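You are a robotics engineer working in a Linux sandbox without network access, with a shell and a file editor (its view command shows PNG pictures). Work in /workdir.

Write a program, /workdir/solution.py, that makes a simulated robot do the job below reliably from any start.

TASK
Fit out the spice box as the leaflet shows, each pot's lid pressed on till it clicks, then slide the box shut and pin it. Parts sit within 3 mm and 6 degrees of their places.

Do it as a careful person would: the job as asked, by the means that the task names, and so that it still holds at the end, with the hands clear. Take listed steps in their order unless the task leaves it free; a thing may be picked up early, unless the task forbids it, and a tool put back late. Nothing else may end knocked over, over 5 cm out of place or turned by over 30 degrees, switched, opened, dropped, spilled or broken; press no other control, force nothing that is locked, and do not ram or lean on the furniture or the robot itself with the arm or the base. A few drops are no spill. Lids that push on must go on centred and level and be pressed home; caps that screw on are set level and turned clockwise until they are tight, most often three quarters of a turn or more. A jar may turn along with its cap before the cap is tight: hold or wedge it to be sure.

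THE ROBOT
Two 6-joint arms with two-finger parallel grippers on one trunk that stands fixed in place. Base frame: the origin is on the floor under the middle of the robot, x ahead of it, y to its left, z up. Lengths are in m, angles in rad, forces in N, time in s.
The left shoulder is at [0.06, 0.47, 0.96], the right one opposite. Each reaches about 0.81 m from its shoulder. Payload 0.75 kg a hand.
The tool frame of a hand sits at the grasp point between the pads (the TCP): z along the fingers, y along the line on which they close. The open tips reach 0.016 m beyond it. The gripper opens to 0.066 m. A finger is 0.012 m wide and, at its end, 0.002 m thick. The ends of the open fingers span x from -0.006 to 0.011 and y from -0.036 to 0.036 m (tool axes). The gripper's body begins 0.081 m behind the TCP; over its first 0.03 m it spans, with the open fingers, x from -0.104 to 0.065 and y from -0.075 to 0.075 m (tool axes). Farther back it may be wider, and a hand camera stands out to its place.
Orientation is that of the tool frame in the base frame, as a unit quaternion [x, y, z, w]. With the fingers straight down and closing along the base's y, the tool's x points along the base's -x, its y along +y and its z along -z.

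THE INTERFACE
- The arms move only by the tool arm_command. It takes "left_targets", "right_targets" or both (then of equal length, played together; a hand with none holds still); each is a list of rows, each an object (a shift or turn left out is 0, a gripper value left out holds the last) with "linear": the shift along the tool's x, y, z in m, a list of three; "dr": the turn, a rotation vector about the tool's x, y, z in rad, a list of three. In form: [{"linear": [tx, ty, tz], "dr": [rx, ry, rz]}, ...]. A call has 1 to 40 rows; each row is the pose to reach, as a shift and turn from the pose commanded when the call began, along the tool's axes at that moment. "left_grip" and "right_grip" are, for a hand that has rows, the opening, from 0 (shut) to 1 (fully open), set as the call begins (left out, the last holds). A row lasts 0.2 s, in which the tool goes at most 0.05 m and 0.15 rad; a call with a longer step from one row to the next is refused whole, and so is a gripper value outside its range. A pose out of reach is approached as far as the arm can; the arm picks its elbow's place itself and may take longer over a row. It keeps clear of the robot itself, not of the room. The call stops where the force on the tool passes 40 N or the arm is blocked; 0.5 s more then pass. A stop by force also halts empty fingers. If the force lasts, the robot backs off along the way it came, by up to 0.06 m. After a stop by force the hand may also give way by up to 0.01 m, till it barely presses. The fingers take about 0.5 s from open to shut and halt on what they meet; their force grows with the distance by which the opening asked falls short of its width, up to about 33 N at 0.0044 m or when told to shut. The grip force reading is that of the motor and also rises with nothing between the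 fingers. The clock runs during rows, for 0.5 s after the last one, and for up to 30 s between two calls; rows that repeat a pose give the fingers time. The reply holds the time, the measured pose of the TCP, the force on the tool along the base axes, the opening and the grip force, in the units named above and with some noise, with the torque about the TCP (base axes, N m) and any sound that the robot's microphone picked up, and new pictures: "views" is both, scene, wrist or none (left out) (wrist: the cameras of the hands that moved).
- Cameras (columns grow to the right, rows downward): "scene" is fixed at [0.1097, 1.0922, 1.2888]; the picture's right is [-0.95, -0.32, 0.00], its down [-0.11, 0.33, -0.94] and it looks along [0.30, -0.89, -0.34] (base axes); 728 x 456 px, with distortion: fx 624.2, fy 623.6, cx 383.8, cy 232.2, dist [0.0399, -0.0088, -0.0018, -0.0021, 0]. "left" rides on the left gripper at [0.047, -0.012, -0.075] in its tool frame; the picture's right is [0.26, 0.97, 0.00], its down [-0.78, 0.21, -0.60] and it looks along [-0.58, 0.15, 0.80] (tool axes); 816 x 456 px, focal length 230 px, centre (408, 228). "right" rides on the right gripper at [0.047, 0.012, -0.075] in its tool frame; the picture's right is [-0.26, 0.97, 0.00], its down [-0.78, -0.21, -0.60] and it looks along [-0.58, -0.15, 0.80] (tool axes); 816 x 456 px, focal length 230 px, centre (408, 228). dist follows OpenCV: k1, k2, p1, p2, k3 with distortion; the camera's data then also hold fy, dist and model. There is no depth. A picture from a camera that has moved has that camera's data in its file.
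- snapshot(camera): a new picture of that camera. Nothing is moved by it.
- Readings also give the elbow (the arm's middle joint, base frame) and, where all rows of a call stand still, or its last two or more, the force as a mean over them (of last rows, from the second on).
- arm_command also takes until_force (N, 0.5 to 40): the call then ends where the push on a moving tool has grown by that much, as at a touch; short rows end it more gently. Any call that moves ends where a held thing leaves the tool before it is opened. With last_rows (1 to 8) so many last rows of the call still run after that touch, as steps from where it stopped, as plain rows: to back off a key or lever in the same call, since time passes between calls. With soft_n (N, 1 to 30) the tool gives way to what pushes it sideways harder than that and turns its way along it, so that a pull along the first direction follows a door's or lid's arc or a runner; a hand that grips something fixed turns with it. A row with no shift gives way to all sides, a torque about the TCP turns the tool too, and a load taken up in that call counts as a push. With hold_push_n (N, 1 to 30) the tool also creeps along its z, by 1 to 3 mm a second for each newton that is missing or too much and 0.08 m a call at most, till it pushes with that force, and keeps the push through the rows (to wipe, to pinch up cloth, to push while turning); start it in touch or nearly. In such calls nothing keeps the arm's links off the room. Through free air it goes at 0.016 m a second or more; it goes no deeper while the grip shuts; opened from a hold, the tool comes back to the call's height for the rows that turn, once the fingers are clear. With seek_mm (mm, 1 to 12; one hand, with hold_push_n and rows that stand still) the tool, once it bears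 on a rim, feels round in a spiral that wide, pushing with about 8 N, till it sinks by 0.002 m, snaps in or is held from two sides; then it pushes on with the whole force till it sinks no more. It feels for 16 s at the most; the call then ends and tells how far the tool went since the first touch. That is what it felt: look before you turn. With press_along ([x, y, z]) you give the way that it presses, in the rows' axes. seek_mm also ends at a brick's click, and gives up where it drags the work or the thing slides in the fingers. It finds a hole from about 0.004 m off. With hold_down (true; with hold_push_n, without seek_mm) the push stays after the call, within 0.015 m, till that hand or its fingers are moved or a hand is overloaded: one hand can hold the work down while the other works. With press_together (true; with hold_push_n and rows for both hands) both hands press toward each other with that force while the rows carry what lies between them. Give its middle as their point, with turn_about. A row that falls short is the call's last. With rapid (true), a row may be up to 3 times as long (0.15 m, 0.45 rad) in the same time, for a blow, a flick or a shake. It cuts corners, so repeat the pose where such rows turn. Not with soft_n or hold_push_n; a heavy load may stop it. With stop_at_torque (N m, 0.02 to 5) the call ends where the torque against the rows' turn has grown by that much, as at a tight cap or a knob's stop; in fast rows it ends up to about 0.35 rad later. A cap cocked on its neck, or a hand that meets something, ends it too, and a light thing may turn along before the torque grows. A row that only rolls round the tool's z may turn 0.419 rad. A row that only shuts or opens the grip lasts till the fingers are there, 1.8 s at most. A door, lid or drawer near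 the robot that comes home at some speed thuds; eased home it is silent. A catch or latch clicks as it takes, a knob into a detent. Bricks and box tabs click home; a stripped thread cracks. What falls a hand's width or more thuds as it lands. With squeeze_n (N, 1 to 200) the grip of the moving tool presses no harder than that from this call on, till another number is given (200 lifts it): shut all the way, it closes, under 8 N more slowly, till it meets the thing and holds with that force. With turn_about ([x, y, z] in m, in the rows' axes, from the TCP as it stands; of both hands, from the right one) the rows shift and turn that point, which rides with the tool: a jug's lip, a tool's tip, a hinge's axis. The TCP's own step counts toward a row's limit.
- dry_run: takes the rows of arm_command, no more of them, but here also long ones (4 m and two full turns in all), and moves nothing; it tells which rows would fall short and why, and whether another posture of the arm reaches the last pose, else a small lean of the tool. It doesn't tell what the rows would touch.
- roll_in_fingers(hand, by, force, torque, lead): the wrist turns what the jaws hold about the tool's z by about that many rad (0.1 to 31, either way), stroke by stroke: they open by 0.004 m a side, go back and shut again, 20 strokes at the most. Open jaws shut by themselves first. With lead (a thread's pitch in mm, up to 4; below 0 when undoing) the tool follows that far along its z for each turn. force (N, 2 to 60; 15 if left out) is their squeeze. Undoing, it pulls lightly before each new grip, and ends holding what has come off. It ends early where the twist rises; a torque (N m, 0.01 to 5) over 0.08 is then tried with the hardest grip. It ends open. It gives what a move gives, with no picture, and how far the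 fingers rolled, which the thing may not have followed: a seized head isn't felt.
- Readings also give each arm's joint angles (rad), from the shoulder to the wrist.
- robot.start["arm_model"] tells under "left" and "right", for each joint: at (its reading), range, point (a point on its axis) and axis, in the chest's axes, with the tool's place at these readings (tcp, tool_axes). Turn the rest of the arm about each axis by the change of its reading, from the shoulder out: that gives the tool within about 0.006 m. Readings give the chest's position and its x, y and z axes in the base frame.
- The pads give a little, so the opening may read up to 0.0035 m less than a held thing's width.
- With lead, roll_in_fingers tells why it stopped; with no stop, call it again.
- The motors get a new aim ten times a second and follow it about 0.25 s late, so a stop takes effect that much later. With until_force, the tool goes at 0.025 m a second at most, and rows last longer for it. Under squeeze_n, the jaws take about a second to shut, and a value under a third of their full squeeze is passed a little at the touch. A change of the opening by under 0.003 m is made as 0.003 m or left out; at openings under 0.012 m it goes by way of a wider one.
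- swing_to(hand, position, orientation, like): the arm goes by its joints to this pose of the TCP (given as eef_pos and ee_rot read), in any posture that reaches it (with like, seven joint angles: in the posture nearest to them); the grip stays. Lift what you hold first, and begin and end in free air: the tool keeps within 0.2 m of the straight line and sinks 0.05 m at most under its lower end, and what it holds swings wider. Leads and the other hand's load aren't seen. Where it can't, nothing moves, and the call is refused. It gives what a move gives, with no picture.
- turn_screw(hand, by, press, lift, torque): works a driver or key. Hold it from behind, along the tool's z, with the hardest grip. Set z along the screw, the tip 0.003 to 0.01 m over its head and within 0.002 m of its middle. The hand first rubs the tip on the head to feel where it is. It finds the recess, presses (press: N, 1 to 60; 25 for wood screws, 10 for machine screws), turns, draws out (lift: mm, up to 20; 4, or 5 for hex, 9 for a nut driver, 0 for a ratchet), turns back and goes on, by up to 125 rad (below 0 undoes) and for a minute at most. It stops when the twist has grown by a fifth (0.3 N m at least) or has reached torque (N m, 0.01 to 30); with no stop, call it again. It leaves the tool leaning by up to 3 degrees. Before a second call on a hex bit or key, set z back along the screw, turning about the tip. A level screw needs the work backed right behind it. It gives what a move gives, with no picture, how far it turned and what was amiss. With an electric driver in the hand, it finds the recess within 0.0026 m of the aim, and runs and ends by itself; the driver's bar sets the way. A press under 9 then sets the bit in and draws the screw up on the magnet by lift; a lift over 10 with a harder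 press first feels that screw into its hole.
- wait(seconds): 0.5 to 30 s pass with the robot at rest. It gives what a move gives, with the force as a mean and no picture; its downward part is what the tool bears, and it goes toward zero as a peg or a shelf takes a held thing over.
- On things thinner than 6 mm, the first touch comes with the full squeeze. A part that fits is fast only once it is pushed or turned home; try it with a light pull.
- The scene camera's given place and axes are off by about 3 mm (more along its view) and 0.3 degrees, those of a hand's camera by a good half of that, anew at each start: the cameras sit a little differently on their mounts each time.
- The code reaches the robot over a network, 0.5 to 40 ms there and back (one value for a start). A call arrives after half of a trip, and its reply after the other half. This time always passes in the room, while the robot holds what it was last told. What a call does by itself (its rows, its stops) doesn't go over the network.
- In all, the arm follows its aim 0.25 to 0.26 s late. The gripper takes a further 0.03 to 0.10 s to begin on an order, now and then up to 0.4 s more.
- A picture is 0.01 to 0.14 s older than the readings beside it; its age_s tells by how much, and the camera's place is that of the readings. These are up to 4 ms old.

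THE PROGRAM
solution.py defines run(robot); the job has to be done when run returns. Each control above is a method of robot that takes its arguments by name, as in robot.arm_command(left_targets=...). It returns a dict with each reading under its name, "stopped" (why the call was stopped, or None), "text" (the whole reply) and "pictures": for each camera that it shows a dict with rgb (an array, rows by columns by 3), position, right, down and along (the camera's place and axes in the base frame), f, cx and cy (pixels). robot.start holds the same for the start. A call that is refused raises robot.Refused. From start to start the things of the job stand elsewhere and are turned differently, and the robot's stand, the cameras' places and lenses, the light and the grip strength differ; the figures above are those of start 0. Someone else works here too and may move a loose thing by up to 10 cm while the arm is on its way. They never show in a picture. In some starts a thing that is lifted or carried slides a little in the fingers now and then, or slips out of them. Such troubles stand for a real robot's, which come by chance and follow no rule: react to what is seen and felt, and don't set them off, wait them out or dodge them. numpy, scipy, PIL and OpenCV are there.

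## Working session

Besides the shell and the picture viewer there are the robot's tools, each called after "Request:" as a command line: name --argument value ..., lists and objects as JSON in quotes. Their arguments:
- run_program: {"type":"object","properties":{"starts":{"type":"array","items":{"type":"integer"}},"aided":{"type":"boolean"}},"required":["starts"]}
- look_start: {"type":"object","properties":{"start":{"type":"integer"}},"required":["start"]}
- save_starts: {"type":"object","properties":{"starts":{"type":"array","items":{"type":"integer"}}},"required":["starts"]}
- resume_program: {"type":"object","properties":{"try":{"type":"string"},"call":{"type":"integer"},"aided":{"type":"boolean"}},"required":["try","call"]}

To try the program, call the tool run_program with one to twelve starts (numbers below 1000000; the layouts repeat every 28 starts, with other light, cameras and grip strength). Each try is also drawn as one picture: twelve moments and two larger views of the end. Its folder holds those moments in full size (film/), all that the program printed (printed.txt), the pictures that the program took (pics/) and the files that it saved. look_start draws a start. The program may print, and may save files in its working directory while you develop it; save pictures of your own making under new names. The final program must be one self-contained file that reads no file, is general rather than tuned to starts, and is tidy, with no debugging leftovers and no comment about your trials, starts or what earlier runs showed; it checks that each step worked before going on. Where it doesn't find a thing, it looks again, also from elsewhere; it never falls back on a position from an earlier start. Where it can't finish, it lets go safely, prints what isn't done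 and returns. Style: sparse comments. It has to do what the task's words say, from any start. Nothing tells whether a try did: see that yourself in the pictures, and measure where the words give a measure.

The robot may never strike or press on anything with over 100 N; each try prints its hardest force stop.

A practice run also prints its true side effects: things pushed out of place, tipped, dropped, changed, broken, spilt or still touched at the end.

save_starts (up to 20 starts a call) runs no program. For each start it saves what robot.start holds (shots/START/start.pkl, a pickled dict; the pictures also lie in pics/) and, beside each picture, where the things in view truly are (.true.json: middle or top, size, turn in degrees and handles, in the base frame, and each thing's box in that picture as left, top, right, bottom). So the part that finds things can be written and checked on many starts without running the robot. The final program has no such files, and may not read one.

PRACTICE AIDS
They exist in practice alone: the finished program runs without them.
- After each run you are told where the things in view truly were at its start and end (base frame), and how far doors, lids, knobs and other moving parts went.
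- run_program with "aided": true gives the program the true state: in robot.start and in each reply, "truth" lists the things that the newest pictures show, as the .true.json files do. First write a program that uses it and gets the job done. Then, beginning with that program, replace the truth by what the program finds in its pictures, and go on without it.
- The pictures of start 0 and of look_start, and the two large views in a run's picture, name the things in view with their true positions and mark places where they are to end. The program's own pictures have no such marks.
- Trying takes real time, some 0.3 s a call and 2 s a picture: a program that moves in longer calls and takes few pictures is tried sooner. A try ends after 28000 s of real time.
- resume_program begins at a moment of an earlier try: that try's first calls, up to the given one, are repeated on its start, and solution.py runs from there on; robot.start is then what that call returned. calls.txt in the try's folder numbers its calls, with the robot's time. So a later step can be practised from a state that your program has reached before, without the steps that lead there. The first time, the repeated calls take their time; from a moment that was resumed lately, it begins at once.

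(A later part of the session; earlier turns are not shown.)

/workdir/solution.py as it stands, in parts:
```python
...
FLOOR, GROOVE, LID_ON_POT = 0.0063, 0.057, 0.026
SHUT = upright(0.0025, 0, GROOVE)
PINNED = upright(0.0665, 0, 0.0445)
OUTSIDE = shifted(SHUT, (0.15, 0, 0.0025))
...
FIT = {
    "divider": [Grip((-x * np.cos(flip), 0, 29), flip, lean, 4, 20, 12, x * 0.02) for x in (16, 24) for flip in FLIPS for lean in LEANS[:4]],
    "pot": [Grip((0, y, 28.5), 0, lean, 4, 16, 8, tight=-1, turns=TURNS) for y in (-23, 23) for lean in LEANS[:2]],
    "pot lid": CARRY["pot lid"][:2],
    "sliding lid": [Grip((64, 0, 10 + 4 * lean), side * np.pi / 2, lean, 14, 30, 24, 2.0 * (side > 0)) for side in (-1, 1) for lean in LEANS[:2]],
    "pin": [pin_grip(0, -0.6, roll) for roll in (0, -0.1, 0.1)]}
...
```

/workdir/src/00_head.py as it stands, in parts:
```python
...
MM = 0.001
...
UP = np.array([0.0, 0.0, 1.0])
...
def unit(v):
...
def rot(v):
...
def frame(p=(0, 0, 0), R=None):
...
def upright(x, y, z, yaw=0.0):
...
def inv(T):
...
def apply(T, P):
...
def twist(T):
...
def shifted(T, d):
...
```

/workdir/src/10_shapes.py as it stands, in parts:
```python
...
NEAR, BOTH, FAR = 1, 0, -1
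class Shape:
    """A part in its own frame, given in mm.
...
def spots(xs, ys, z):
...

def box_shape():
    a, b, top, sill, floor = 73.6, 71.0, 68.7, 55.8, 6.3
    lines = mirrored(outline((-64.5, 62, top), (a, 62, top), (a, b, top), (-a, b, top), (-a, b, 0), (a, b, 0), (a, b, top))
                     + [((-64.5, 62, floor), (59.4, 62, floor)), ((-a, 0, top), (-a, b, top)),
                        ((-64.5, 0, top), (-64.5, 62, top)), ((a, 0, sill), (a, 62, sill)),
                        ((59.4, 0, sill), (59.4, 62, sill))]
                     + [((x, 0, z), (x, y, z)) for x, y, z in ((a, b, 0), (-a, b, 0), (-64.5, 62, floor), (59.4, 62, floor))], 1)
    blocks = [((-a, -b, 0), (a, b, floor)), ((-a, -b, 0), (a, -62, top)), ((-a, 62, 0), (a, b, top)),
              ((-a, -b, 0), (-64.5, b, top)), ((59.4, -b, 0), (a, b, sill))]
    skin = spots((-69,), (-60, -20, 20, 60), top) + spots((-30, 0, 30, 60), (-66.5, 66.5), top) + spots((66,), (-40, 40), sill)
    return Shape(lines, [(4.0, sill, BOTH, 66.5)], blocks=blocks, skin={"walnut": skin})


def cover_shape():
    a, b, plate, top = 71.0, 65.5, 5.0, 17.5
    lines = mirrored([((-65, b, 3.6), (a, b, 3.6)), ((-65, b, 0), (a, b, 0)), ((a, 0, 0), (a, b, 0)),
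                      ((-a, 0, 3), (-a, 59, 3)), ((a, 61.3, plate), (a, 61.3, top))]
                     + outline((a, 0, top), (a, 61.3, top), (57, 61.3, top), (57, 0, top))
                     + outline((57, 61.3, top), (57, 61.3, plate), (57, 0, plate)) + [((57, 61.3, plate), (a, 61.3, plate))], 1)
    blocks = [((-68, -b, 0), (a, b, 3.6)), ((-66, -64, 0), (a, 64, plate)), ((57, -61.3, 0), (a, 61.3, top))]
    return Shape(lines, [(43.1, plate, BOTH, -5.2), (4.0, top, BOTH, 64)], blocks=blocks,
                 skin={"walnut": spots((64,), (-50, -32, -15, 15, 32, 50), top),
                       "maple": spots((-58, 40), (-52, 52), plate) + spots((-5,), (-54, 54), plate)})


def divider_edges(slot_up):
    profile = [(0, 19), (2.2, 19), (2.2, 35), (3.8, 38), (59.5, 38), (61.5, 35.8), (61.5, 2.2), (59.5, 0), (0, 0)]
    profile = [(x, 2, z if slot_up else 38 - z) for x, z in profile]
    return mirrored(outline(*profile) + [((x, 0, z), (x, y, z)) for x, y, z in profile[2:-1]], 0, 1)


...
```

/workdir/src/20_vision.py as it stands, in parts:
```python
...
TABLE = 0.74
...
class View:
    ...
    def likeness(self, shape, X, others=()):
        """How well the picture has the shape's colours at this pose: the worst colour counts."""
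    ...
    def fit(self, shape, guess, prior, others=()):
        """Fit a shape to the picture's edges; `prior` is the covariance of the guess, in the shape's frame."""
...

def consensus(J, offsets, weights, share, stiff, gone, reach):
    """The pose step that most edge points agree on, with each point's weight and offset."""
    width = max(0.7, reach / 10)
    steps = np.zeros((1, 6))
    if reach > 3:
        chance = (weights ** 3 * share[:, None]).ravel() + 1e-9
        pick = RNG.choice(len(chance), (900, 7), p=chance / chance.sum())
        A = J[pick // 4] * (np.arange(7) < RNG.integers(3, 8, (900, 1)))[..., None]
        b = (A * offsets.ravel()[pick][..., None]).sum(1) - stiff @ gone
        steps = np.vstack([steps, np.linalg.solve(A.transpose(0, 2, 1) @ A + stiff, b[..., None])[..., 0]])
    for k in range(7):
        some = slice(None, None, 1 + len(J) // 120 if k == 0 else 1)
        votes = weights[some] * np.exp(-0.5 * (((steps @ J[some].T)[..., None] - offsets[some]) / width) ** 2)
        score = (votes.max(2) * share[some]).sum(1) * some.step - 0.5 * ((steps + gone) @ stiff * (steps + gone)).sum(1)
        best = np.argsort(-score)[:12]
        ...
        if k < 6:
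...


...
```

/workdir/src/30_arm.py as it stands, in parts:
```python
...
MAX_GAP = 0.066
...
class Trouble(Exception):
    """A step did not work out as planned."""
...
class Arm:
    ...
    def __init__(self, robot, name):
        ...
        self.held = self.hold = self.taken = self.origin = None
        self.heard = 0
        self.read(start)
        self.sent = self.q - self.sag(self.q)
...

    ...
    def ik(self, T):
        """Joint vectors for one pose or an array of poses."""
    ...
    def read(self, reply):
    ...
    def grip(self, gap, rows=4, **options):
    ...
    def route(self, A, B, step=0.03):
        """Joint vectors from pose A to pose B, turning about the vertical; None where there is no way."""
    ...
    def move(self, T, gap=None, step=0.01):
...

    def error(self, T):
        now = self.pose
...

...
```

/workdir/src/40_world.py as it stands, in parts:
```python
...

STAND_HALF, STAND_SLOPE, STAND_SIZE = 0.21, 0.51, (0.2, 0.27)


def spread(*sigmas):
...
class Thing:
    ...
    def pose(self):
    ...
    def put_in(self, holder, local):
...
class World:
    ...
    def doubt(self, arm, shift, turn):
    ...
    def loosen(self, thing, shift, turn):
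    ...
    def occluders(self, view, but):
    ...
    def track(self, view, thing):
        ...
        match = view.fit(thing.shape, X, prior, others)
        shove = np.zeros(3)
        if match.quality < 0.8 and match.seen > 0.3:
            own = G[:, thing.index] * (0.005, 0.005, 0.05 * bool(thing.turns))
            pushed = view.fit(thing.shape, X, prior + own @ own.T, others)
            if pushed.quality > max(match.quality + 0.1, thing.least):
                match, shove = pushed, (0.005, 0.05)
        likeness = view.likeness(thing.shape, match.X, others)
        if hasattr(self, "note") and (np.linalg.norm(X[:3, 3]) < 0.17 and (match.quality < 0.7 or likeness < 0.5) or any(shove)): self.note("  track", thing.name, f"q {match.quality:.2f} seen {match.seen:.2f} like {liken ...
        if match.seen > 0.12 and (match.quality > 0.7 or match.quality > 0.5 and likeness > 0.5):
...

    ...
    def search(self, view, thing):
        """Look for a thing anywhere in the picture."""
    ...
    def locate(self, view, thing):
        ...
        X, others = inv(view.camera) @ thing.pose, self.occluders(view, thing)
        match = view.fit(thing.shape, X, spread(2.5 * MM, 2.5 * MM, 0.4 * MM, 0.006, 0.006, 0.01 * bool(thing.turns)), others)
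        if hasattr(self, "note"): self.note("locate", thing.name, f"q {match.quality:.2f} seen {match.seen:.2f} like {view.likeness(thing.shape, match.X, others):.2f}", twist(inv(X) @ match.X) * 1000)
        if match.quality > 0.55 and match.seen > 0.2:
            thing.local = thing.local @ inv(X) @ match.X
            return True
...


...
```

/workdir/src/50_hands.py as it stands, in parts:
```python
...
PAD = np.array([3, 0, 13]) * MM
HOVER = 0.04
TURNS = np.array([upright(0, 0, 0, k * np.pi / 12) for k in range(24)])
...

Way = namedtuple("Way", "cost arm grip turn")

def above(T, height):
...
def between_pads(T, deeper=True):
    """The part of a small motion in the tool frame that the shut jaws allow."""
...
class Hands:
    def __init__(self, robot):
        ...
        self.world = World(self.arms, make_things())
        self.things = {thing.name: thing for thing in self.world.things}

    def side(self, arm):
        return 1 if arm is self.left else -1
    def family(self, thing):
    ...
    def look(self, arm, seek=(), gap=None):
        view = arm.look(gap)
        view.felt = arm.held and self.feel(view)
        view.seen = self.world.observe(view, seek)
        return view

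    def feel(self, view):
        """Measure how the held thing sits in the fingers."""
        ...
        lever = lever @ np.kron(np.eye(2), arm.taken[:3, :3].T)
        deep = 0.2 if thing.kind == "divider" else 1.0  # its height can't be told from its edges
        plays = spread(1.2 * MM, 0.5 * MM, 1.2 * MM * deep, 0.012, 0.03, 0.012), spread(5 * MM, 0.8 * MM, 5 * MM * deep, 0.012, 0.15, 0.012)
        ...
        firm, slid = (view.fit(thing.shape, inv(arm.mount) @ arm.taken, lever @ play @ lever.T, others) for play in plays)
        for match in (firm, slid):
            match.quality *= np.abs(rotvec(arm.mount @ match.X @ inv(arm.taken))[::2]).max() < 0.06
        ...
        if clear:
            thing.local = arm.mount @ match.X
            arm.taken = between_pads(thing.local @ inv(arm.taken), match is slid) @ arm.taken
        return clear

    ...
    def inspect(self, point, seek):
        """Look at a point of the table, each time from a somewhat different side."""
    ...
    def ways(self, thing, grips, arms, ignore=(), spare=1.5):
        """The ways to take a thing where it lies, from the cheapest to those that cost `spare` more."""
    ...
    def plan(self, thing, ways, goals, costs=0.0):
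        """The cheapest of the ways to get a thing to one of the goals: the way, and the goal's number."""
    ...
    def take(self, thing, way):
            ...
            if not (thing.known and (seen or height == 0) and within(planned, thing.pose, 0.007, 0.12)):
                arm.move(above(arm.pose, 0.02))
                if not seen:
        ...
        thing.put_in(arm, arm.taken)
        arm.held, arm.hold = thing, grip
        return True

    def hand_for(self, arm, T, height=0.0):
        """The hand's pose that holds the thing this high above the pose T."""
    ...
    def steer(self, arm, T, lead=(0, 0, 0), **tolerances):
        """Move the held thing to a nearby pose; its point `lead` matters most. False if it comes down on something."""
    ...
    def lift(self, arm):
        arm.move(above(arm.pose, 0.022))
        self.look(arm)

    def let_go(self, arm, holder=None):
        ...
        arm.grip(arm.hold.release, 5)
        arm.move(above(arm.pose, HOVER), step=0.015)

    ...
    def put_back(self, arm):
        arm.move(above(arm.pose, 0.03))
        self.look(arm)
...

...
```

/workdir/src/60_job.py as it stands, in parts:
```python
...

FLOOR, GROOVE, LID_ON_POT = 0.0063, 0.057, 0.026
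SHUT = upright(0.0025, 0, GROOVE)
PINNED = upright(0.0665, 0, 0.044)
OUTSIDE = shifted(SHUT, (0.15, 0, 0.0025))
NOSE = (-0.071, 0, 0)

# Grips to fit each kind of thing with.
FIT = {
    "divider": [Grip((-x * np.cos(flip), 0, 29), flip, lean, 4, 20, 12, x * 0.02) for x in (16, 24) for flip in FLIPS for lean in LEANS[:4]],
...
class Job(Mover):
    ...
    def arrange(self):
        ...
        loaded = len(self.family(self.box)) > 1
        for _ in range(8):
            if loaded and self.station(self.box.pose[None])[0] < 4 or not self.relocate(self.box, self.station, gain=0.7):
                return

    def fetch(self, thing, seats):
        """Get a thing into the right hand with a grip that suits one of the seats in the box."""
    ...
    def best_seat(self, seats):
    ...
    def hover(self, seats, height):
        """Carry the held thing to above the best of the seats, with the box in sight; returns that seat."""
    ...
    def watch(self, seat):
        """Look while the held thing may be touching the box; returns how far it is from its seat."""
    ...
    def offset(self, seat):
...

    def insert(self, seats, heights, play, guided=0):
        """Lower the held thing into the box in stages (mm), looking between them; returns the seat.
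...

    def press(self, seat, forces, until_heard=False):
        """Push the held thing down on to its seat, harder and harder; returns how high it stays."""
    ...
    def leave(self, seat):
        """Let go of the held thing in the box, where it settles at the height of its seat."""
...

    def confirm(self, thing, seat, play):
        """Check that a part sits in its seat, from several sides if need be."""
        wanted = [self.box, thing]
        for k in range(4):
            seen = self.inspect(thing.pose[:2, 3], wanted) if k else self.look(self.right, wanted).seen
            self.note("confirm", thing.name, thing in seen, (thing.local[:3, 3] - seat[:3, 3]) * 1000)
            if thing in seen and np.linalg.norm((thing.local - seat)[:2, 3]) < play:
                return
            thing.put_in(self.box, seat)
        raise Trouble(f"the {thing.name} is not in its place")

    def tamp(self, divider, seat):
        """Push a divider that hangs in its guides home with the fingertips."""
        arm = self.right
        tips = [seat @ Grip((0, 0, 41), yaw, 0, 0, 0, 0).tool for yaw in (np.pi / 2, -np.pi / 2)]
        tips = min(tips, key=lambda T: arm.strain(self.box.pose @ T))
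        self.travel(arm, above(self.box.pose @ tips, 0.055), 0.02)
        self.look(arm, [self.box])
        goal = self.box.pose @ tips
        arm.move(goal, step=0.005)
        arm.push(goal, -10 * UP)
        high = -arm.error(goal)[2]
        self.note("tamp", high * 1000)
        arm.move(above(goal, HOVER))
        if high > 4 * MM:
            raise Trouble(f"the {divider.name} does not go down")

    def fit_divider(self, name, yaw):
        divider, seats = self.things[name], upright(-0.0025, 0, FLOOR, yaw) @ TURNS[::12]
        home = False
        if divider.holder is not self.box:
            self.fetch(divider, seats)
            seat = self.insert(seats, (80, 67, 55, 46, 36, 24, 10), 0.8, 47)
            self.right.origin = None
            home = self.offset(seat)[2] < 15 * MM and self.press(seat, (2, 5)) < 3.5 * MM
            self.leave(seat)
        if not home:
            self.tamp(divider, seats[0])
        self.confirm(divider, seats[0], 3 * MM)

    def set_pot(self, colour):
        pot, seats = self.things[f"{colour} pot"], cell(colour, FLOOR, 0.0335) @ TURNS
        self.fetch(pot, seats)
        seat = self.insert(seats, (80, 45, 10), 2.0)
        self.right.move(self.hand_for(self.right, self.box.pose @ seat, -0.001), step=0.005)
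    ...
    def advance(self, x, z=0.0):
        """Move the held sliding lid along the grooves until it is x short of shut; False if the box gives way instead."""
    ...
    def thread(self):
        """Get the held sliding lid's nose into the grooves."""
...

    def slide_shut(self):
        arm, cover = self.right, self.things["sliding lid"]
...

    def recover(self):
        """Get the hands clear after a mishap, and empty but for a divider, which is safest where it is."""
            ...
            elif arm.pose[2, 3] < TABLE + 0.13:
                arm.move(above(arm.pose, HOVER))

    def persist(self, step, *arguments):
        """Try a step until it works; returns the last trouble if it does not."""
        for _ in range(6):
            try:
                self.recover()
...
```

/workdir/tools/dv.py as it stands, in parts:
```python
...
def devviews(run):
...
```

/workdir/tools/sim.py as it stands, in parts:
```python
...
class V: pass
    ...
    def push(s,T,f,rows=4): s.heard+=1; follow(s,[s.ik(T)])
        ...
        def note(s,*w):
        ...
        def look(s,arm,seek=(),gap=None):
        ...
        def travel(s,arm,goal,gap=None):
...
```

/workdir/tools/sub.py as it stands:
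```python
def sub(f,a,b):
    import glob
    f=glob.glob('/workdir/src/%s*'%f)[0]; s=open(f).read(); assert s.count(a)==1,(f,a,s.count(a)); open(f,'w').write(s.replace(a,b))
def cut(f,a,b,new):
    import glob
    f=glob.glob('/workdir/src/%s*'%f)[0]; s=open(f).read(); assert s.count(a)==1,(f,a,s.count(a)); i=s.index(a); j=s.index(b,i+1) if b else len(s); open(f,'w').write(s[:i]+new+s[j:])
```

```bash
cd /workdir; export OMP_NUM_THREADS=1 OPENBLAS_NUM_THREADS=1; cat > /tmp/n1.py <<'E'
exec(open('/workdir/tools/dv.py').read())
st,L,V,th=devviews('019_start113'); a=V[-1].arm
print(a.q,a.offset,a.low,a.high,a.crook,sep='\n'); print(a.ik(above(a.pose,.04))-a.offset)
E
python3 /tmp/n1.py; for s in 112 115 116 117 122; do echo "## $s"; awk '/===== slide/,/===== pin/' runs/019_start$s/notes.txt | grep "rel \|locate\|TROUBLE\|track" | cut -c1-120 | head -16; done; grep -h "locate pin" runs/019_start11[567]/notes.txt | head
```

```text
[ 0.73  1.1   0.62 -0.1   1.51 -0.32]
[-0.03 -0.    0.    0.07  0.02 -0.02]
[-2.95 -1.72  0.5  -2.95  0.3  -2.95]
[2.95 1.17 3.01 2.95 2.1  2.95]
0.19609865261045445
[ 0.73  1.07  0.55 -0.1   1.61 -0.32]
## 112
[534 v158] rel [146.3   0.2   1.7  -3.1   6.6  -4.8] False [ 445.  -302.  1830.8]
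[537 v159] rel [142.6   0.3   0.8 -14.   12.5  -1.2] False [ 445.  -302.  1830.8]
[542 v160] rel [134.8  -0.    0.5 -12.7   8.9  -0.8] False [ 445.  -302.  1830.8]
[548 v161] rel [121.5  -0.1   0.4  -7.5   0.8   7.6] False [ 445.  -302.1 1830.8]
[551 v162] rel [89.6  1.1  0.2 -4.5 12.8  5.1] False [ 445.  -302.1 1830.8]
[557 v163]   track pin q 0.65 seen 0.28 like 0.00 [ 0.1  4.9 -2.1  2.3  3.2  0.2]
[557 v163] rel [50.6  1.1  0.6 -9.9  4.1 11. ] False [ 445.  -302.1 1830.8]
[561 v164] rel [13.7  0.7  0.6 -4.3 -2.4 -6.5] True [ 445.1 -302.7 1832.6]
[565 v165] rel [-0.4 -0.2  0.1 -0.6 -5.8  0.9] True [ 445.2 -303.  1833.3]
[567 v166] rel [-0.6 -0.2 -0.  -0.3 -5.8 -0.6] True [ 445.3 -303.4 1832.4]
[570 v167] locate sliding lid q 0.84 seen 0.48 like 0.86 [ 0.9  0.1  0.2  5.  -3.4 -7.1]
## 115
[587 v163]   track sliding lid q 0.68 seen 0.73 like 0.91 False
[598 v166] rel [146.4   1.2   1.8  -3.    2.1   2.8] True [ 375.8 -198.7 1581. ]
[602 v167] rel [144.    0.4   4.9   7.3 -12.1  -3.4] True [ 376.3 -198.2 1580.5]
[604 v168] rel [135.2   0.8   0.6  -2.7   5.    2. ] False [ 376.3 -198.2 1580.5]
[607 v169] rel [119.2  -0.3   0.9   1.    1.1   1.9] False [ 376.3 -198.2 1580.5]
[610 v170] rel [89.3  0.3  1.  -0.4 -2.4 -1.5] False [ 376.3 -198.2 1580.5]
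[613 v171] rel [51.2  0.3  1.  -4.6  1.1 -2. ] True [ 375.9 -199.1 1582.6]
[619 v172] rel [15.4 -0.1  0.9 -8.1  1.4 -7.6] True [ 376.1 -201.2 1580.8]
[624 v173] rel [ 1.8  0.1  0.3 -2.8 -7.6 -7.7] True [ 375.7 -203.6 1582.4]
[626 v174] rel [-0.4  0.4 -0.2  0.1  3.4  6.2] True [ 375.3 -205.2 1583.6]
[629 v175] locate sliding lid q 0.87 seen 0.45 like 0.82 [ 0.6 -0.2 -0.5  1.3 -4.1  1.2]
## 116
[577 v159] rel [147.3   0.    3.5   8.3  -9.2  -6.5] True [  385.7  -155.7 -1569.4]
[580 v160] rel [141.    2.1   1.3  -7.1  19.3   5.2] True [  385.2  -156.6 -1571.4]
[583 v161] rel [135.5  -0.8   1.9   1.1  -6.8  -9.3] True [  385.1  -156.2 -1566.8]
[589 v162] rel [119.4   1.    0.5  -5.2  13.2   1.3] False [  385.1  -156.2 -1566.8]
[592 v163] rel [ 90.    0.5   0.6 -10.3  27.2   9.2] False [  385.1  -156.2 -1566.8]
[598 v164] rel [ 50.   -0.5   0.8 -11.   13.9   1.2] True [  385.8  -155.9 -1571.2]
[602 v165] rel [15.7  0.8  0.5 -5.9 -4.1  1.2] True [  385.7  -155.4 -1569.7]
[605 v166] rel [ 1.  -0.3 -0.1 -5.5 -7.   0.7] True [  386.   -154.3 -1572.4]
[610 v167]   track box q 0.88 seen 0.28 like 0.81 [-3.8  1.  -2.2  2.5 -7.5 -1.4]
[610 v167] rel [ 1.  -1.3  0.7 -3.5 -5.   0.7] True [  387.7  -150.7 -1575.9]
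[613 v168]   track box q 0.92 seen 0.33 like 1.00 [-5.9 -1.   0.8 -1.6 -5.6 -1.2]
[613 v168] locate sliding lid q 0.75 seen 0.65 like 0.91 [ 6.5  1.2  0.1  0.5  9.6 -0.6]
[615 v169] locate sliding lid q 0.79 seen 0.61 like 0.97 [ 7.1  0.1  0.3  5.8  7.4 -5.5]
[617 v170] locate sliding lid q 0.87 seen 0.41 like 0.00 [ 7.1 -0.2  0.1  2.7  6.7 -7.3]
[619 v171] locate sliding lid q 0.76 seen 0.75 like 0.85 [ 7.3 -0.   0.3 -1.2 10.2 -4.8]
[619 v171] TROUBLE the sliding lid is not in its place
## 117
[562 v156] rel [147.2   0.1   1.6  -6.6   2.6   5.7] True [  456.2  -220.7 -2354.8]
[566 v157] rel [141.2   0.7   1.9 -12.8   3.3  15.9] True [  455.5  -221.3 -2362.4]
[568 v158] rel [135.8   0.3   0.9  -4.   -0.7   0.2] True [  455.1  -221.2 -2363.7]
[571 v159] rel [120.7  -0.    0.8  -1.1   0.7  -3. ] False [  455.1  -221.2 -2363.7]
[574 v160] rel [89.3  0.5 -0.   9.2 15.2 -0.9] False [  455.1  -221.2 -2363.7]
[579 v161] rel [51.1 -0.4  1.1 -8.2 -5.3 -6.6] True [  455.9  -220.6 -2354.6]
[583 v162] rel [13.9  0.1  1.2 -7.4 -0.  -7.3] True [  455.8  -221.  -2353.9]
[589 v163] rel [-0.2 -0.5  0.2 -2.2 -4.3  0.5] True [  456.8  -220.7 -2357.5]
[591 v164] rel [  0.5   0.5  -1.5  -0.5 -13.8  -6. ] True [  456.7  -220.4 -2352.7]
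[594 v165] locate sliding lid q 0.79 seen 0.58 like 0.86 [ 0.8  0.5 -1.8  4.4 -0.8 -6.7]
## 122
[596 v163] rel [147.5   0.5   2.    0.6  -0.4   2. ] True [  387.   -110.1 -1580.8]
[601 v164] rel [143.3  -0.7   3.6   7.8 -10.1  -3.4] True [  387.1  -109.9 -1578.3]
[607 v165] rel [135.7   0.7   0.7 -11.6   8.5  -1. ] True [  387.2  -109.9 -1580.3]
[612 v166] rel [120.5   0.    0.5  -4.9  12.3   3.9] False [  387.2  -109.9 -1580.3]
[615 v167] rel [89.   0.7  0.4 -4.5 16.5  3. ] False [  387.2  -109.9 -1580.3]
[618 v168] rel [50.   0.7  0.5 -8.5  7.4  3.7] True [  387.1  -109.5 -1576.9]
[621 v169] rel [15.4  1.5  0.8 -4.9  3.   1.9] True [  387.   -109.7 -1576.7]
[626 v170] rel [  1.    0.5   1.2  -7.2 -15.5  -0.1] True [  386.9  -109.3 -1578. ]
[632 v171] rel [  0.8   0.8   1.2  -7.2 -17.4   0.3] True [  387.   -108.8 -1580.3]
[635 v172] locate sliding lid q 0.81 seen 0.50 like 0.94 [-1.2 -0.4  0.   2.9 -8.1 -6.1]
[630 v175] relocate pin present inf ('right', np.float64(1.34), 0.45, array([  468.,  -434., -1309.]), 'total 1.69')
[707 v196] locate pin q 0.38 seen 0.55 like 0.11 [-0.1  5.4 -0.3  1.1  0.4  0. ]
[710 v197] locate pin q 0.41 seen 0.61 like 0.58 [-0.9 -1.4 -0.   0.1 -0.3 -0. ]
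[712 v198] locate pin q 0.55 seen 0.59 like 0.76 [ 1.   1.  -0.   0.   0.3  0. ]
[714 v199] locate pin q 0.46 seen 0.59 like 0.34 [-0.9 -0.7 -0.  -0.1 -0.1  0. ]
[715 v200] locate pin q 0.44 seen 0.59 like 0.33 [-0.8 -0.5 -0.   0.2  0.1 -0. ]
[718 v201] locate pin q 0.38 seen 0.58 like 0.68 [-1.2 -3.   0.1  0.4 -0.5  0. ]
[720 v202] locate pin q 0.41 seen 0.59 like 0.74 [-4.4 -1.  -0.1  0.4 -1.2  0. ]
[722 v203] locate pin q 0.35 seen 0.58 like 0.62 [ 2.9  2.4 -0.  -0.6  0.4  0. ]
[723 v204] locate pin q 0.36 seen 0.58 like 0.52 [ 3.9 -0.1  0.   0.4  0.5 -0. ]
```

```bash
cd /workdir; export OMP_NUM_THREADS=1 OPENBLAS_NUM_THREADS=1; cat > /tmp/c1.py <<'E'
exec(open('/workdir/tools/dv.py').read())
import re
np.set_printoptions(precision=1)
for s in (112,115,116,117,122,120):
    run='019_start%d'%s; st,L,V,th=devviews(run); box,cover=th['box'].shape,th['sliding lid'].shape
    k0=int(re.search(r'v(\d+)\] locate sliding',open('runs/%s/notes.txt'%run).read())[1]); print('##',s)
    n=0
    for k in range(k0-1,len(V)):
        v=V[k]
        if v is None or 'box' not in v.d['X']: continue
        X=v.d['X']['box']; far=np.linalg.norm(apply(X,(0,0,.06)))
        if far>.19: continue
        n+=1
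        if n>6: break
        oth=[(cover,v.d['X']['sliding lid'])]+[(th['pin'].shape,v.d['X']['pin'])]*(v.d['held']=='pin')
        m0=v.fit(box,X,spread(.001,.001,.001,.006,.006,.008),oth)
        m=v.fit(box,X,spread(.008,.003,.001,.006,.006,.02),oth)
        c=v.fit(cover,m.X@SHUT@frame((.004,0,0)),spread(.008,.001,.0007,.006,.006,.008),[(box,m.X)]+oth[1:])
        print(k,'far %.2f'%far,'narrow q%.2f | wide q%.2f seen %.2f'%(m0.quality,m.quality,m.seen),twist(inv(X)@m.X)[:3]*1000,'cover q%.2f seen %.2f'%(c.quality,c.seen),twist(inv(m.X@SHUT)@c.X)[:3]*1000)
E
python3 /tmp/c1.py
```

```text
## 112
166 far 0.13 narrow q0.88 | wide q0.88 seen 0.25 [-0.3 -0.1 -0.2] cover q0.83 seen 0.35 [-0.3 -0.1  0.1]
167 far 0.16 narrow q0.89 | wide q0.89 seen 0.42 [-0.2 -0.1 -0.3] cover q0.84 seen 0.48 [ 0.2 -0.1  0.5]
171 far 0.14 narrow q0.00 | wide q0.00 seen 0.00 [0. 0. 0.] cover q0.00 seen 0.00 [ 4.  0. -0.]
175 far 0.17 narrow q0.92 | wide q0.92 seen 0.53 [0.1 0.2 0.3] cover q0.87 seen 0.50 [0.8 0.  0. ]
176 far 0.17 narrow q0.92 | wide q0.92 seen 0.55 [0.1 0.1 0.1] cover q0.85 seen 0.52 [0.9 0.  0. ]
177 far 0.17 narrow q0.92 | wide q0.92 seen 0.56 [0.1 0.  0.1] cover q0.85 seen 0.52 [0.8 0.  0. ]
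## 115
174 far 0.13 narrow q0.69 | wide q0.69 seen 0.26 [-3.8 -0.3  0.1] cover q0.72 seen 0.37 [ 3.1  0.7 -0.3]
175 far 0.16 narrow q0.70 | wide q0.70 seen 0.42 [-0.2  0.1  0.7] cover q0.80 seen 0.45 [ 0.1  1.  -0.1]
177 far 0.19 narrow q0.00 | wide q0.00 seen 0.00 [0. 0. 0.] cover q0.00 seen 0.00 [4. 0. 0.]
178 far 0.19 narrow q0.00 | wide q0.00 seen 0.00 [0. 0. 0.] cover q0.00 seen 0.00 [ 4.  0. -0.]
184 far 0.15 narrow q0.52 | wide q0.64 seen 0.31 [ 5.6  4.9 -1.9] cover q0.33 seen 0.43 [ 0.2 -0.8  0.4]
186 far 0.15 narrow q0.82 | wide q0.85 seen 0.30 [-1.7 -1.3 -0.2] cover q0.80 seen 0.60 [18.5  5.6  0.8]
## 116
167 far 0.13 narrow q0.88 | wide q0.88 seen 0.28 [-0.6 -0.3 -1.3] cover q0.79 seen 0.37 [ 1.7 -0.8  1.3]
168 far 0.17 narrow q0.92 | wide q0.92 seen 0.33 [0.2 0.1 0.6] cover q0.75 seen 0.65 [ 7.6 -0.4 -0.2]
172 far 0.16 narrow q0.79 | wide q0.82 seen 0.44 [1.7 0.5 2.4] cover q0.85 seen 0.52 [ 0.  -0.3  0.3]
173 far 0.15 narrow q0.78 | wide q0.78 seen 0.37 [-2.8  1.1 -1.3] cover q0.72 seen 0.61 [ 3.9 -0.9  2.2]
174 far 0.13 narrow q0.71 | wide q0.71 seen 0.29 [0.9 0.1 0.9] cover q0.80 seen 0.35 [-2.6  0.8 -0. ]
175 far 0.13 narrow q0.72 | wide q0.96 seen 0.20 [-9.5  0.3  0.5] cover q0.78 seen 0.42 [6.7 0.1 1.1]
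## 117
164 far 0.13 narrow q0.86 | wide q0.79 seen 0.26 [-1.  -0.5  0.4] cover q0.70 seen 0.37 [ 1.1  0.7 -1.3]
165 far 0.16 narrow q0.66 | wide q0.78 seen 0.32 [-4.5  0.6 -2.8] cover q0.81 seen 0.66 [6.1 0.2 0.4]
173 far 0.15 narrow q0.63 | wide q0.60 seen 0.33 [2.6 0.6 0.1] cover q0.66 seen 0.46 [ 0.5 -0.9 -0.3]
174 far 0.16 narrow q0.78 | wide q0.62 seen 0.39 [13.   1.6  0.8] cover q0.74 seen 0.53 [ 0.1 -1.  -1.2]
175 far 0.15 narrow q0.88 | wide q0.88 seen 0.30 [-0.1  0.1  0.1] cover q0.78 seen 0.62 [14.   0.1 -0.1]
176 far 0.15 narrow q0.88 | wide q0.88 seen 0.31 [-0.2 -0.1 -0.1] cover q0.77 seen 0.63 [14.   0.2  0. ]
## 122
171 far 0.13 narrow q0.93 | wide q0.93 seen 0.30 [-0.2 -0.  -0.1] cover q0.71 seen 0.37 [ 0.3  0.8 -0.1]
172 far 0.16 narrow q0.92 | wide q0.92 seen 0.40 [-0.4 -0.3 -0.1] cover q0.81 seen 0.50 [-0.   0.8  0.2]
176 far 0.13 narrow q0.98 | wide q0.99 seen 0.15 [0.  1.4 0.1] cover q0.89 seen 0.38 [-1.3  0.   0.2]
178 far 0.13 narrow q0.98 | wide q0.99 seen 0.14 [-0.   1.4  0.1] cover q0.89 seen 0.35 [-0.9 -1.   0. ]
180 far 0.13 narrow q0.98 | wide q0.98 seen 0.14 [-0.   1.2 -0. ] cover q0.89 seen 0.38 [-1.1  0.2  0.3]
182 far 0.13 narrow q0.98 | wide q0.98 seen 0.15 [-0.   1.6  0.2] cover q0.89 seen 0.38 [-0.9 -0.7 -0.1]
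## 120
173 far 0.13 narrow q0.94 | wide q0.94 seen 0.33 [-0.3  0.  -0.2] cover q0.78 seen 0.40 [0.1 0.8 0.1]
174 far 0.16 narrow q0.86 | wide q0.86 seen 0.50 [-0.2 -0.  -0.3] cover q0.77 seen 0.58 [0.2 0.7 0.7]
182 far 0.15 narrow q0.97 | wide q0.62 seen 0.20 [ 1.8 -5.9 -2. ] cover q0.85 seen 0.36 [-3.4  6.1  2.5]
184 far 0.15 narrow q0.98 | wide q0.64 seen 0.24 [ 7.2 -8.6 -0.4] cover q0.65 seen 0.31 [-7.9  2.2  0.4]
186 far 0.15 narrow q0.97 | wide q0.55 seen 0.23 [ 6.1 -7.5 -1.2] cover q0.65 seen 0.31 [-6.5  1.4  1.2]
188 far 0.15 narrow q0.98 | wide q0.74 seen 0.19 [  0.  -10.   -0.2] cover q0.60 seen 0.32 [0.9 2.1 0.6]
```

```bash
cd /workdir; export OMP_NUM_THREADS=1 OPENBLAS_NUM_THREADS=1; cat > /tmp/e2.py <<'E'
exec(open('/workdir/tools/sub.py').read())
# shapes
sub('10','def box_shape():\n','def box_shape(shut=False):\n')
sub('10','''    return Shape(lines, [(4.0, sill, BOTH, 66.5)], blocks=blocks, skin={"walnut": skin})


def cover_shape():
''','''    if not shut:
        return Shape(lines, [(4.0, sill, BOTH, 66.5)], blocks=blocks, skin={"walnut": skin})
    cover_lines, rings, cover_blocks = cover_parts(2.5, 57)
    return Shape(lines + cover_lines, rings, blocks=blocks + cover_blocks, skin={"walnut": skin[:-2] + spots((66,), (-40, 40), 74.5)})


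def cover_parts(x=0.0, z=0.0):
''')
cut('10','    return Shape(lines, [(43.1, plate','def divider_edges','''    rings = [(43.1, plate + z, BOTH, x - 5.2), (4.0, top + z, BOTH, x + 64)]
    return list(np.add(lines, (x, 0, z))), rings, list(np.add(blocks, (x, 0, z)))


def cover_shape():
    lines, rings, blocks = cover_parts()
    return Shape(lines, rings, blocks=blocks, skin={"walnut": spots((64,), (-50, -32, -15, 15, 32, 50), 17.5),
                                                    "maple": spots((-58, 40), (-52, 52), 5) + spots((-5,), (-54, 54), 5)})


''')
# vision
sub('20','''

def consensus(''','''
    def scan(self, shape, guesses, prior, others=()):
        return max((self.fit(shape, guess, prior, others) for guess in guesses), key=lambda match: match.quality)


def consensus(''')
# arm
sub('30','''    def error(self, T):''','''    def rise(self, height):
        """Go straight up, leaning the hand where the arm can't do so otherwise."""
        p, R = self.pose[:3, 3] + height * UP, self.pose[:3, :3]
        across = unit(np.cross(p - self.shoulder, UP))
        goals = [frame(p, rot(lean * across) @ R) for lean in (0, 0.15, -0.15, 0.3, -0.3, 0.5)]
        self.move(next((T for T in goals if self.route(self.pose, T)), goals[0]), step=0.012)

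    def error(self, T):''')
sub('30','self.heard = 0\n','self.heard, self.fresh = 0, False\n')
# world
sub('40','''STAND_HALF, STAND_SLOPE, STAND_SIZE = 0.21, 0.51, (0.2, 0.27)
''','''STAND_HALF, STAND_SLOPE, STAND_SIZE = 0.21, 0.51, (0.2, 0.27)
PUSHES = [frame(np.array(d) * MM) for d in spots(range(-16, 17, 4), (0,), 0) + spots((-4, 0, 4), (-4, 4), 0) + spots((0,), (-8, 8), 0)]
''')
cut('40','''        shove = np.zeros(3)
''','''        likeness = view''','''        shove = np.zeros(3)
        close = thing.name == "box" and np.linalg.norm(X[:3, 3]) < 0.22
        if match.quality < (0.87 if close else 0.8) and match.seen > (0.15 if close else 0.3):
            own = G[:, thing.index] * ((0.0015, 0.0015, 0.025) if close else (0.005, 0.005, 0.05 * bool(thing.turns)))
            pushed = view.scan(thing.shape, X @ PUSHES if close else [X], prior + own @ own.T, others)
            if pushed.quality > max(match.quality + (0.06 if close else 0.1), thing.least):
                match, shove = pushed, (0.007, 0.05)
''')
cut('40','''        match = view.fit(thing.shape, X, spread(2.5''','''            thing.local = thing.local @''','''        guesses = [X @ frame((x, 0, 0)) for x in np.arange(0, 0.04, 0.004)] if thing.kind == "sliding lid" else [X]
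        match = view.scan(thing.shape, guesses, spread(2.5 * MM, 2.5 * MM, 0.4 * MM, 0.006, 0.006, 0.01 * bool(thing.turns)), others)
        if hasattr(self, "note"): self.note("locate", thing.name, f"q {match.quality:.2f} seen {match.seen:.2f} like {view.likeness(thing.shape, match.X, others):.2f}", twist(inv(X) @ match.X) * 1000)
        least = 0.62 if thing.kind == "pin" else 0.55 if view.likeness(thing.shape, match.X, others) > 0.2 else 0.72
        if match.quality > least and match.seen > 0.2:
''')
# hands
sub('50','''Way = namedtuple''','''# For things whose pose in the fingers is hard to see: how freely they may shift in depth, and tilt (rad) if firm and if slid.
PLAYS = {"divider": (0.2, 0.003, 0.003), "pin": (1.0, 0.008, 0.008), "pot lid": (1.0, 0.015, 0.025)}

Way = namedtuple''')
cut('50','''        deep = 0.2 if''','''        for match in (firm, slid):''','''        (deep, tilt, droop), leans = PLAYS.get(thing.kind, (1.0, 0.03, 0.15)), [0]
        if thing.kind == "pin" and arm.fresh:  # it may have lain with its tip on the table
            tilt, droop, leans = 0.04, 0.08, [0, -0.135, 0.135]
        guesses = [inv(arm.mount) @ frame(PAD, rot((0, lean, 0))) @ frame(-PAD) @ arm.taken for lean in leans]
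        plays = spread(1.2 * MM, 0.5 * MM, 1.2 * MM * deep, 0.012, tilt, 0.012), spread(4 * MM, 0.8 * MM, 4 * MM * deep, 0.012, droop, 0.012)
        others = self.world.occluders(view, thing)
        firm, slid = (view.scan(thing.shape, guesses, lever @ play @ lever.T, others) for play in plays)
''')
sub('50','''            thing.local = arm.mount @ match.X
''','''            thing.local, arm.fresh = arm.mount @ match.X, False
''')
sub('50','''        view.felt = arm.held and self.feel(view)
''','''        self.felt = arm.held and self.feel(view)
''')
sub('50','''        self.things = {thing.name: thing for thing in self.world.things}
''','''        self.things = {thing.name: thing for thing in self.world.things}
        self.felt = False
''')
sub('50','arm.held, arm.hold = thing, grip','arm.held, arm.hold, arm.fresh = thing, grip, True')
sub('50','arm.move(above(arm.pose, 0.02))','arm.rise(0.02)')
sub('50','arm.move(above(arm.pose, 0.022))','arm.rise(0.022)')
sub('50','arm.move(above(arm.pose, HOVER), step=0.015)','arm.rise(HOVER)')
sub('50','arm.move(above(arm.pose, 0.03))','arm.rise(HOVER)')
# job
sub('60','FLOOR, GROOVE, LID_ON_POT = 0.0063, 0.057, 0.026\n','FLOOR, GROOVE, RIM, LID_ON_POT = 0.0063, 0.057, 0.0687, 0.026\n')
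sub('60','NOSE = (-0.071, 0, 0)\n','''NOSE = (-0.071, 0, 0)
WALL_TOPS = np.array([T @ turn for T in (upright(0, -0.0665, RIM), upright(0, 0.0665, RIM), upright(-0.069, 0, RIM, np.pi / 2))
                      for turn in TURNS[::12]])
''')
cut('60','    def insert(self','    def press(self','''    def insert(self, seats, heights, play, guided=0, asides=(0, 0, 1.5, -1.5), swerve=None):
        """Lower the held thing into the box in stages (mm), looking between them; returns the seat.

        It is lined up to within `play` until it is in touch with its guides; below `guided` it may stay stuck.
        Each new try aims a little aside; `swerve` gives shifts along the box at single heights.
        """
        arm, box = self.right, self.box
        for aside in asides:
            seat = self.hover(seats, heights[0] * MM)
            line = shifted(seat, aside * play * MM * unit((box.pose[:3, :3].T @ arm.pose[:3, 0]) * (1, 1, 0)))
            for k, height in enumerate(heights[1:]):
                aim = shifted(line, ((swerve or {}).get(height, 0) * MM, 0, 0))
                for _ in range(3):
                    sank = self.steer(arm, above(box.pose @ aim, height * MM), side=0.7 * play * MM, height=2.5 * MM)
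                    off = self.watch(aim) / MM
                    if not sank or off[2] < guided or np.abs(off[:2]).max() < play and np.abs(off[3:5]).max() < 25:
                        break
                if not sank and off[2] > guided or off[2] < guided and np.abs(off[:2]).max() > 4.5:
                    self.note("stuck")
                    break
                if not sank or height == heights[-1]:
                    return seat
            for height in heights[k::-2]:
                self.steer(arm, above(box.pose @ line, height * MM), side=1.5 * MM, height=3 * MM)
        raise Trouble(f"the {arm.held.name} does not go in")

''')
cut('60','    def confirm(self','    def tamp(','''    def confirm(self, thing, seat, play):
        """Check that a part sits in its seat, from several sides if need be."""
        wanted = [self.box, thing]
        for k in range(4):
            if k:
                thing.put_in(self.box, seat)
            seen = self.inspect(thing.pose[:2, 3], wanted) if k else self.look(self.right, wanted).seen
            self.note("confirm", thing.name, thing in seen, (thing.local[:3, 3] - seat[:3, 3]) * 1000)
            if thing in seen and np.linalg.norm((thing.local - seat)[:2, 3]) < play:
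                return
        raise Trouble(f"the {thing.name} is not in its place")

    def level(self, seat):
        """Stand the held divider on a wall of the box, which levels it in the fingers and shows how deep it hangs."""
        arm, box, divider = self.right, self.box, self.right.held
        arm.rise(max(TABLE + RIM + 0.04 - divider.pose[2, 3], 0))
        parallel = WALL_TOPS[WALL_TOPS[:, :3, 0] @ seat[:3, 0] > 0.9]
        wall = self.hover(WALL_TOPS if self.best_seat(parallel) is None else parallel, 0.035)
        self.steer(arm, above(box.pose @ wall, 0.008), side=1.0 * MM, height=3 * MM)
        self.watch(wall)
        arm.push(self.hand_for(arm, box.pose @ wall), -7 * UP)
        self.world.doubt(arm, 1 * MM, 0.004)
        self.watch(wall)
        self.world.doubt(arm, 1 * MM, 0.004)
        hand = inv(box.pose @ wall) @ arm.pose
        slip = apply(hand, PAD) - apply(inv(divider.local), PAD)
        if abs(slip[2]) > 8 * MM:
            raise Trouble(f"the {divider.name} missed the wall")
        self.note("level", slip * 1000, twist(frame(-PAD) @ inv(hand) @ frame(slip * (1, 1, 0)) @ inv(divider.local) @ frame(PAD)) * 1000)
        divider.local = arm.taken = between_pads(inv(hand) @ frame(slip * (1, 1, 0)) @ inv(arm.taken)) @ arm.taken
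        arm.rise(0.018)

''')
sub('60','''        arm.move(above(goal, HOVER))
''','''        arm.rise(HOVER)
''')
cut('60','    def fit_divider(','    def set_pot(','''    def fit_divider(self, name, yaw):
        divider, seats = self.things[name], upright(-0.0025, 0, FLOOR, yaw) @ TURNS[::12]
        if divider.holder is self.box:
            self.tamp(divider, seats[0])
        else:
            self.fetch(divider, seats)
            self.level(self.best_seat(seats))
            if yaw:
                seat = self.insert(seats, (80, 67, 55, 46, 36, 24, 10), 0.8, 47, [0])
            else:  # clear of the high end wall first, then along it and so clear of the low one
                seat = self.insert(seats, (80, 67, 57, 55, 46, 36, 24, 10), 0.8, 47, [0], {67: 1.5, 57: 1.5, 55: -1, 46: -1})
            if self.offset(seat)[2] > 15 * MM or self.press(seat, (2, 5, 8)) > 3 * MM or not self.felt:
                raise Trouble(f"the {name} does not go down")
            self.leave(seat)
        self.confirm(divider, seats[0], 3 * MM)

''')
cut('60','    def slide_shut(','    def recover(','''    def shove(self, cover):
        """Push the sliding lid home with a finger behind its bar: held fast, it would bind in the grooves."""
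        arm, box = self.right, self.box
        way, _ = self.plan(cover, self.ways(cover, FIT[cover.kind], [arm], self.family(box)), box.pose @ SHUT[None])
        if way is None:
            raise Trouble("the sliding lid is out of reach")
        tool = above(way.grip.tool, 3 * MM)
        self.travel(arm, above(cover.pose @ tool, 0.02), MAX_GAP)
        self.look(arm, [box])
        arm.move(cover.pose @ tool)
        for short, step in ((0.006, 0.008), (-0.007, 0.003)):
            goal = box.pose @ shifted(SHUT, (short + 0.007 - MAX_GAP / 2, 0, 0)) @ tool
            arm.move(goal, step=step)
            self.note("shove", arm.error(goal) * 1000)
        arm.move(arm.pose @ frame(0.012 * tool[0, :3]))
        arm.rise(HOVER)
        cover.put_in(box, SHUT)
        self.world.loosen(box, 2 * MM, 0.01)

    def slide_shut(self):
        cover, self.box.shape = self.things["sliding lid"], box_shape()
        if cover.holder is not self.box:
            self.fetch(cover, OUTSIDE[None])
            self.thread()
            self.right.origin = None
            if self.advance(0.09):
                self.advance(0.06)
            self.leave(SHUT)
        self.shove(cover)
        self.confirm(cover, SHUT, 2.2 * MM)
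        cover.local, self.box.shape = SHUT, box_shape(shut=True)

    def pin_it(self):
        arm, pin = self.right, self.things["pin"]
        if pin.holder is not self.box:
            self.fetch(pin, PINNED @ TURNS)
            seat = self.insert(PINNED @ TURNS, (50, 37, 34, 23, 12, 2), 1.1, 22)
            if self.press(seat, (2, 5)) > 4 * MM and self.press(seat, (10, 15)) > 4 * MM:
                self.put_back(arm)
                self.slide_shut()
                raise Trouble("the pin does not go down")
            self.leave(seat)
        pin.local = PINNED
        self.confirm(pin, PINNED, 4 * MM)

''')
sub('60','''                arm.move(above(arm.pose, HOVER))
''','''                arm.rise(HOVER)
''')
sub('60','for _ in range(6):\n            try','for _ in range(8):\n            try')
E
python3 /tmp/e2.py && grep -n "felt" src/*.py
cat > /tmp/c2.py <<'E'
exec(open('/workdir/tools/dv.py').read())
import re
np.set_printoptions(precision=1)
shut=box_shape(True)
for s in (112,115,116,117,122,120):
    run='019_start%d'%s; st,L,V,th=devviews(run); box,cover=th['box'].shape,th['sliding lid'].shape
    k0=int(re.search(r'v(\d+)\] locate sliding',open('runs/%s/notes.txt'%run).read())[1]); print('##',s)
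    n=0
    for k in range(k0,len(V)):
        v=V[k]
        if v is None or 'box' not in v.d['X']: continue
        X=v.d['X']['box']; far=np.linalg.norm(apply(X,(0,0,.06)))
        if far>.175: continue
        n+=1
        if n>4: break
        oth=[(cover,v.d['X']['sliding lid'])]+[(th['pin'].shape,v.d['X']['pin'])]*(v.d['held']=='pin')
        t0=time.time(); m=v.scan(box,X@PUSHES,spread(.0018,.0018,.001,.006,.006,.025),oth); t1=time.time()-t0
        c=v.scan(cover,[m.X@SHUT@frame((x,0,0)) for x in np.arange(0,.04,.004)],spread(.0025,.0025,.0004,.006,.006,.01),[(box,m.X)]+oth[1:])
        g=v.fit(shut,m.X,spread(.001,.001,.001,.006,.006,.008),[(cover,m.X@SHUT)]+oth[1:])
        print(k,'%.1fs scan q%.2f seen %.2f'%(t1,m.quality,m.seen),twist(inv(X)@m.X)[:3]*1000,'cover q%.2f seen %.2f'%(c.quality,c.seen),twist(inv(m.X@SHUT)@c.X)[:3]*1000,'merged q%.2f seen %.2f like %.2f'%(g.quality,g.seen,v.likeness(shut,g.X,oth[1:])),twist(inv(m.X)@g.X)[:3]*1000)
E
python3 /tmp/c2.py
```

```text
src/50_hands.py:47:        self.felt = False
src/50_hands.py:86:        self.felt = arm.held and self.feel(view)
src/60_job.py:226:            if self.offset(seat)[2] > 15 * MM or self.press(seat, (2, 5, 8)) > 3 * MM or not self.felt:
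## 112
167 0.5s scan q0.92 seen 0.38 [-0.3 -0.  -0.3] cover q0.84 seen 0.48 [ 0.6 -0.2  0.5] merged q0.84 seen 0.68 like 0.96 [0.2 0.  0.1]
171 0.0s scan q0.00 seen 0.00 [-16.   0.   0.] cover q0.00 seen 0.00 [0. 0. 0.] merged q0.00 seen 0.00 like 0.00 [0. 0. 0.]
175 0.6s scan q0.92 seen 0.53 [0.1 0.2 0.3] cover q0.87 seen 0.50 [0.8 0.1 0.1] merged q0.85 seen 0.72 like 0.98 [ 0.  -0.1 -0.1]
176 0.6s scan q0.92 seen 0.55 [0.1 0.1 0.1] cover q0.85 seen 0.52 [1.  0.1 0.1] merged q0.83 seen 0.76 like 0.96 [ 0.  -0.1 -0.1]
## 115
175 0.5s scan q0.82 seen 0.32 [-18.3  -0.4  -0.3] cover q0.83 seen 0.53 [18.5  0.8  0.5] merged q0.52 seen 0.75 like 0.80 [ 1.6 -0.1  1. ]
184 0.3s scan q0.79 seen 0.26 [-15.3  -0.3   2.3] cover q0.70 seen 0.59 [21.  -0.2  1.8] merged q0.41 seen 0.54 like 0.46 [1.4 1.  0.5]
186 0.3s scan q0.86 seen 0.30 [-1.   0.   0.1] cover q0.81 seen 0.59 [17.8  4.7  0.4] merged q0.50 seen 0.58 like 0.86 [0.4 0.5 0.2]
187 0.3s scan q0.81 seen 0.27 [-5.1  3.2 -1.5] cover q0.80 seen 0.61 [21.8  2.4  2. ] merged q0.41 seen 0.57 like 0.46 [1.5 0.6 0.4]
## 116
168 0.5s scan q0.92 seen 0.33 [0.2 0.1 0.7] cover q0.75 seen 0.65 [ 7.6 -0.4 -0.2] merged q0.63 seen 0.62 like 0.71 [ 4.3  0.7 -1.8]
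172 0.4s scan q0.92 seen 0.31 [-6.9  0.4  2.6] cover q0.81 seen 0.59 [8.3 0.5 0.9] merged q0.48 seen 0.76 like 0.82 [ 0.6 -0.1  0.4]
173 0.5s scan q0.98 seen 0.28 [-7.3  0.1  1.5] cover q0.74 seen 0.61 [ 8.2 -0.3  0.2] merged q0.50 seen 0.72 like 1.00 [ 2.  -0.2  0.8]
174 0.4s scan q0.97 seen 0.21 [-8.7  0.3  0.9] cover q0.80 seen 0.42 [7.3 1.5 0.6] merged q0.47 seen 0.57 like 0.94 [ 2.  -0.2  0.7]
## 117
165 0.5s scan q0.87 seen 0.34 [-14.1   0.6  -3.4] cover q0.80 seen 0.68 [16.1  0.1  0.7] merged q0.57 seen 0.69 like 0.81 [-0.3  0.1 -0.2]
173 0.2s scan q0.97 seen 0.26 [-12.   -2.3  -1. ] cover q0.74 seen 0.55 [15.1  1.1  0.2] merged q0.49 seen 0.54 like 0.86 [1.3 0.6 0.4]
174 0.3s scan q0.88 seen 0.32 [-1.6 -0.9 -0.5] cover q0.78 seen 0.61 [15.2  1.  -0.1] merged q0.52 seen 0.58 like 0.72 [1.7 0.7 0.4]
175 0.3s scan q0.90 seen 0.30 [-2.3 -1.1 -0.5] cover q0.79 seen 0.62 [16.3  1.3  0.2] merged q0.54 seen 0.59 like 0.85 [-0.3 -0.2 -0.2]
## 122
172 0.5s scan q0.96 seen 0.32 [-0.6 -0.3 -0.3] cover q0.81 seen 0.50 [0.3 0.7 0.3] merged q0.79 seen 0.67 like 0.99 [0.3 0.1 0.2]
176 0.2s scan q0.99 seen 0.15 [-4.   0.8  0.4] cover q0.87 seen 0.38 [ 2.7 -0.6 -0.3] merged q0.92 seen 0.32 like 0.98 [2.5 0.6 0. ]
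178 0.2s scan q0.99 seen 0.14 [-0.   3.2 -0.7] cover q0.87 seen 0.37 [-0.7 -1.2  0.7] merged q0.92 seen 0.36 like 1.00 [-0.8 -1.4  0.8]
180 0.2s scan q0.99 seen 0.15 [-0.   5.8 -1.8] cover q0.85 seen 0.38 [-0.5 -2.9  0.7] merged q0.91 seen 0.37 like 0.99 [-0.8 -3.4  1.4]
## 120
174 0.5s scan q0.88 seen 0.43 [-0.3  0.1 -0.4] cover q0.77 seen 0.58 [0.7 0.7 0.7] merged q0.76 seen 0.77 like 0.97 [ 0.2 -0.   0.1]
182 0.2s scan q0.98 seen 0.22 [-4.4  2.9 -0.6] cover q0.86 seen 0.37 [ 2.6 -1.5  0.6] merged q0.88 seen 0.40 like 1.00 [ 2.2 -2.   1. ]
184 0.2s scan q0.98 seen 0.22 [-3.3  2.8 -1.1] cover q0.87 seen 0.34 [ 2.5 -1.5  0.7] merged q0.89 seen 0.37 like 1.00 [ 2.1 -1.9  1. ]
186 0.3s scan q0.98 seen 0.22 [-3.3  3.  -1.1] cover q0.85 seen 0.34 [ 2.8 -1.9  0.8] merged q0.88 seen 0.38 like 1.00 [ 2.5 -2.4  1.2]
```

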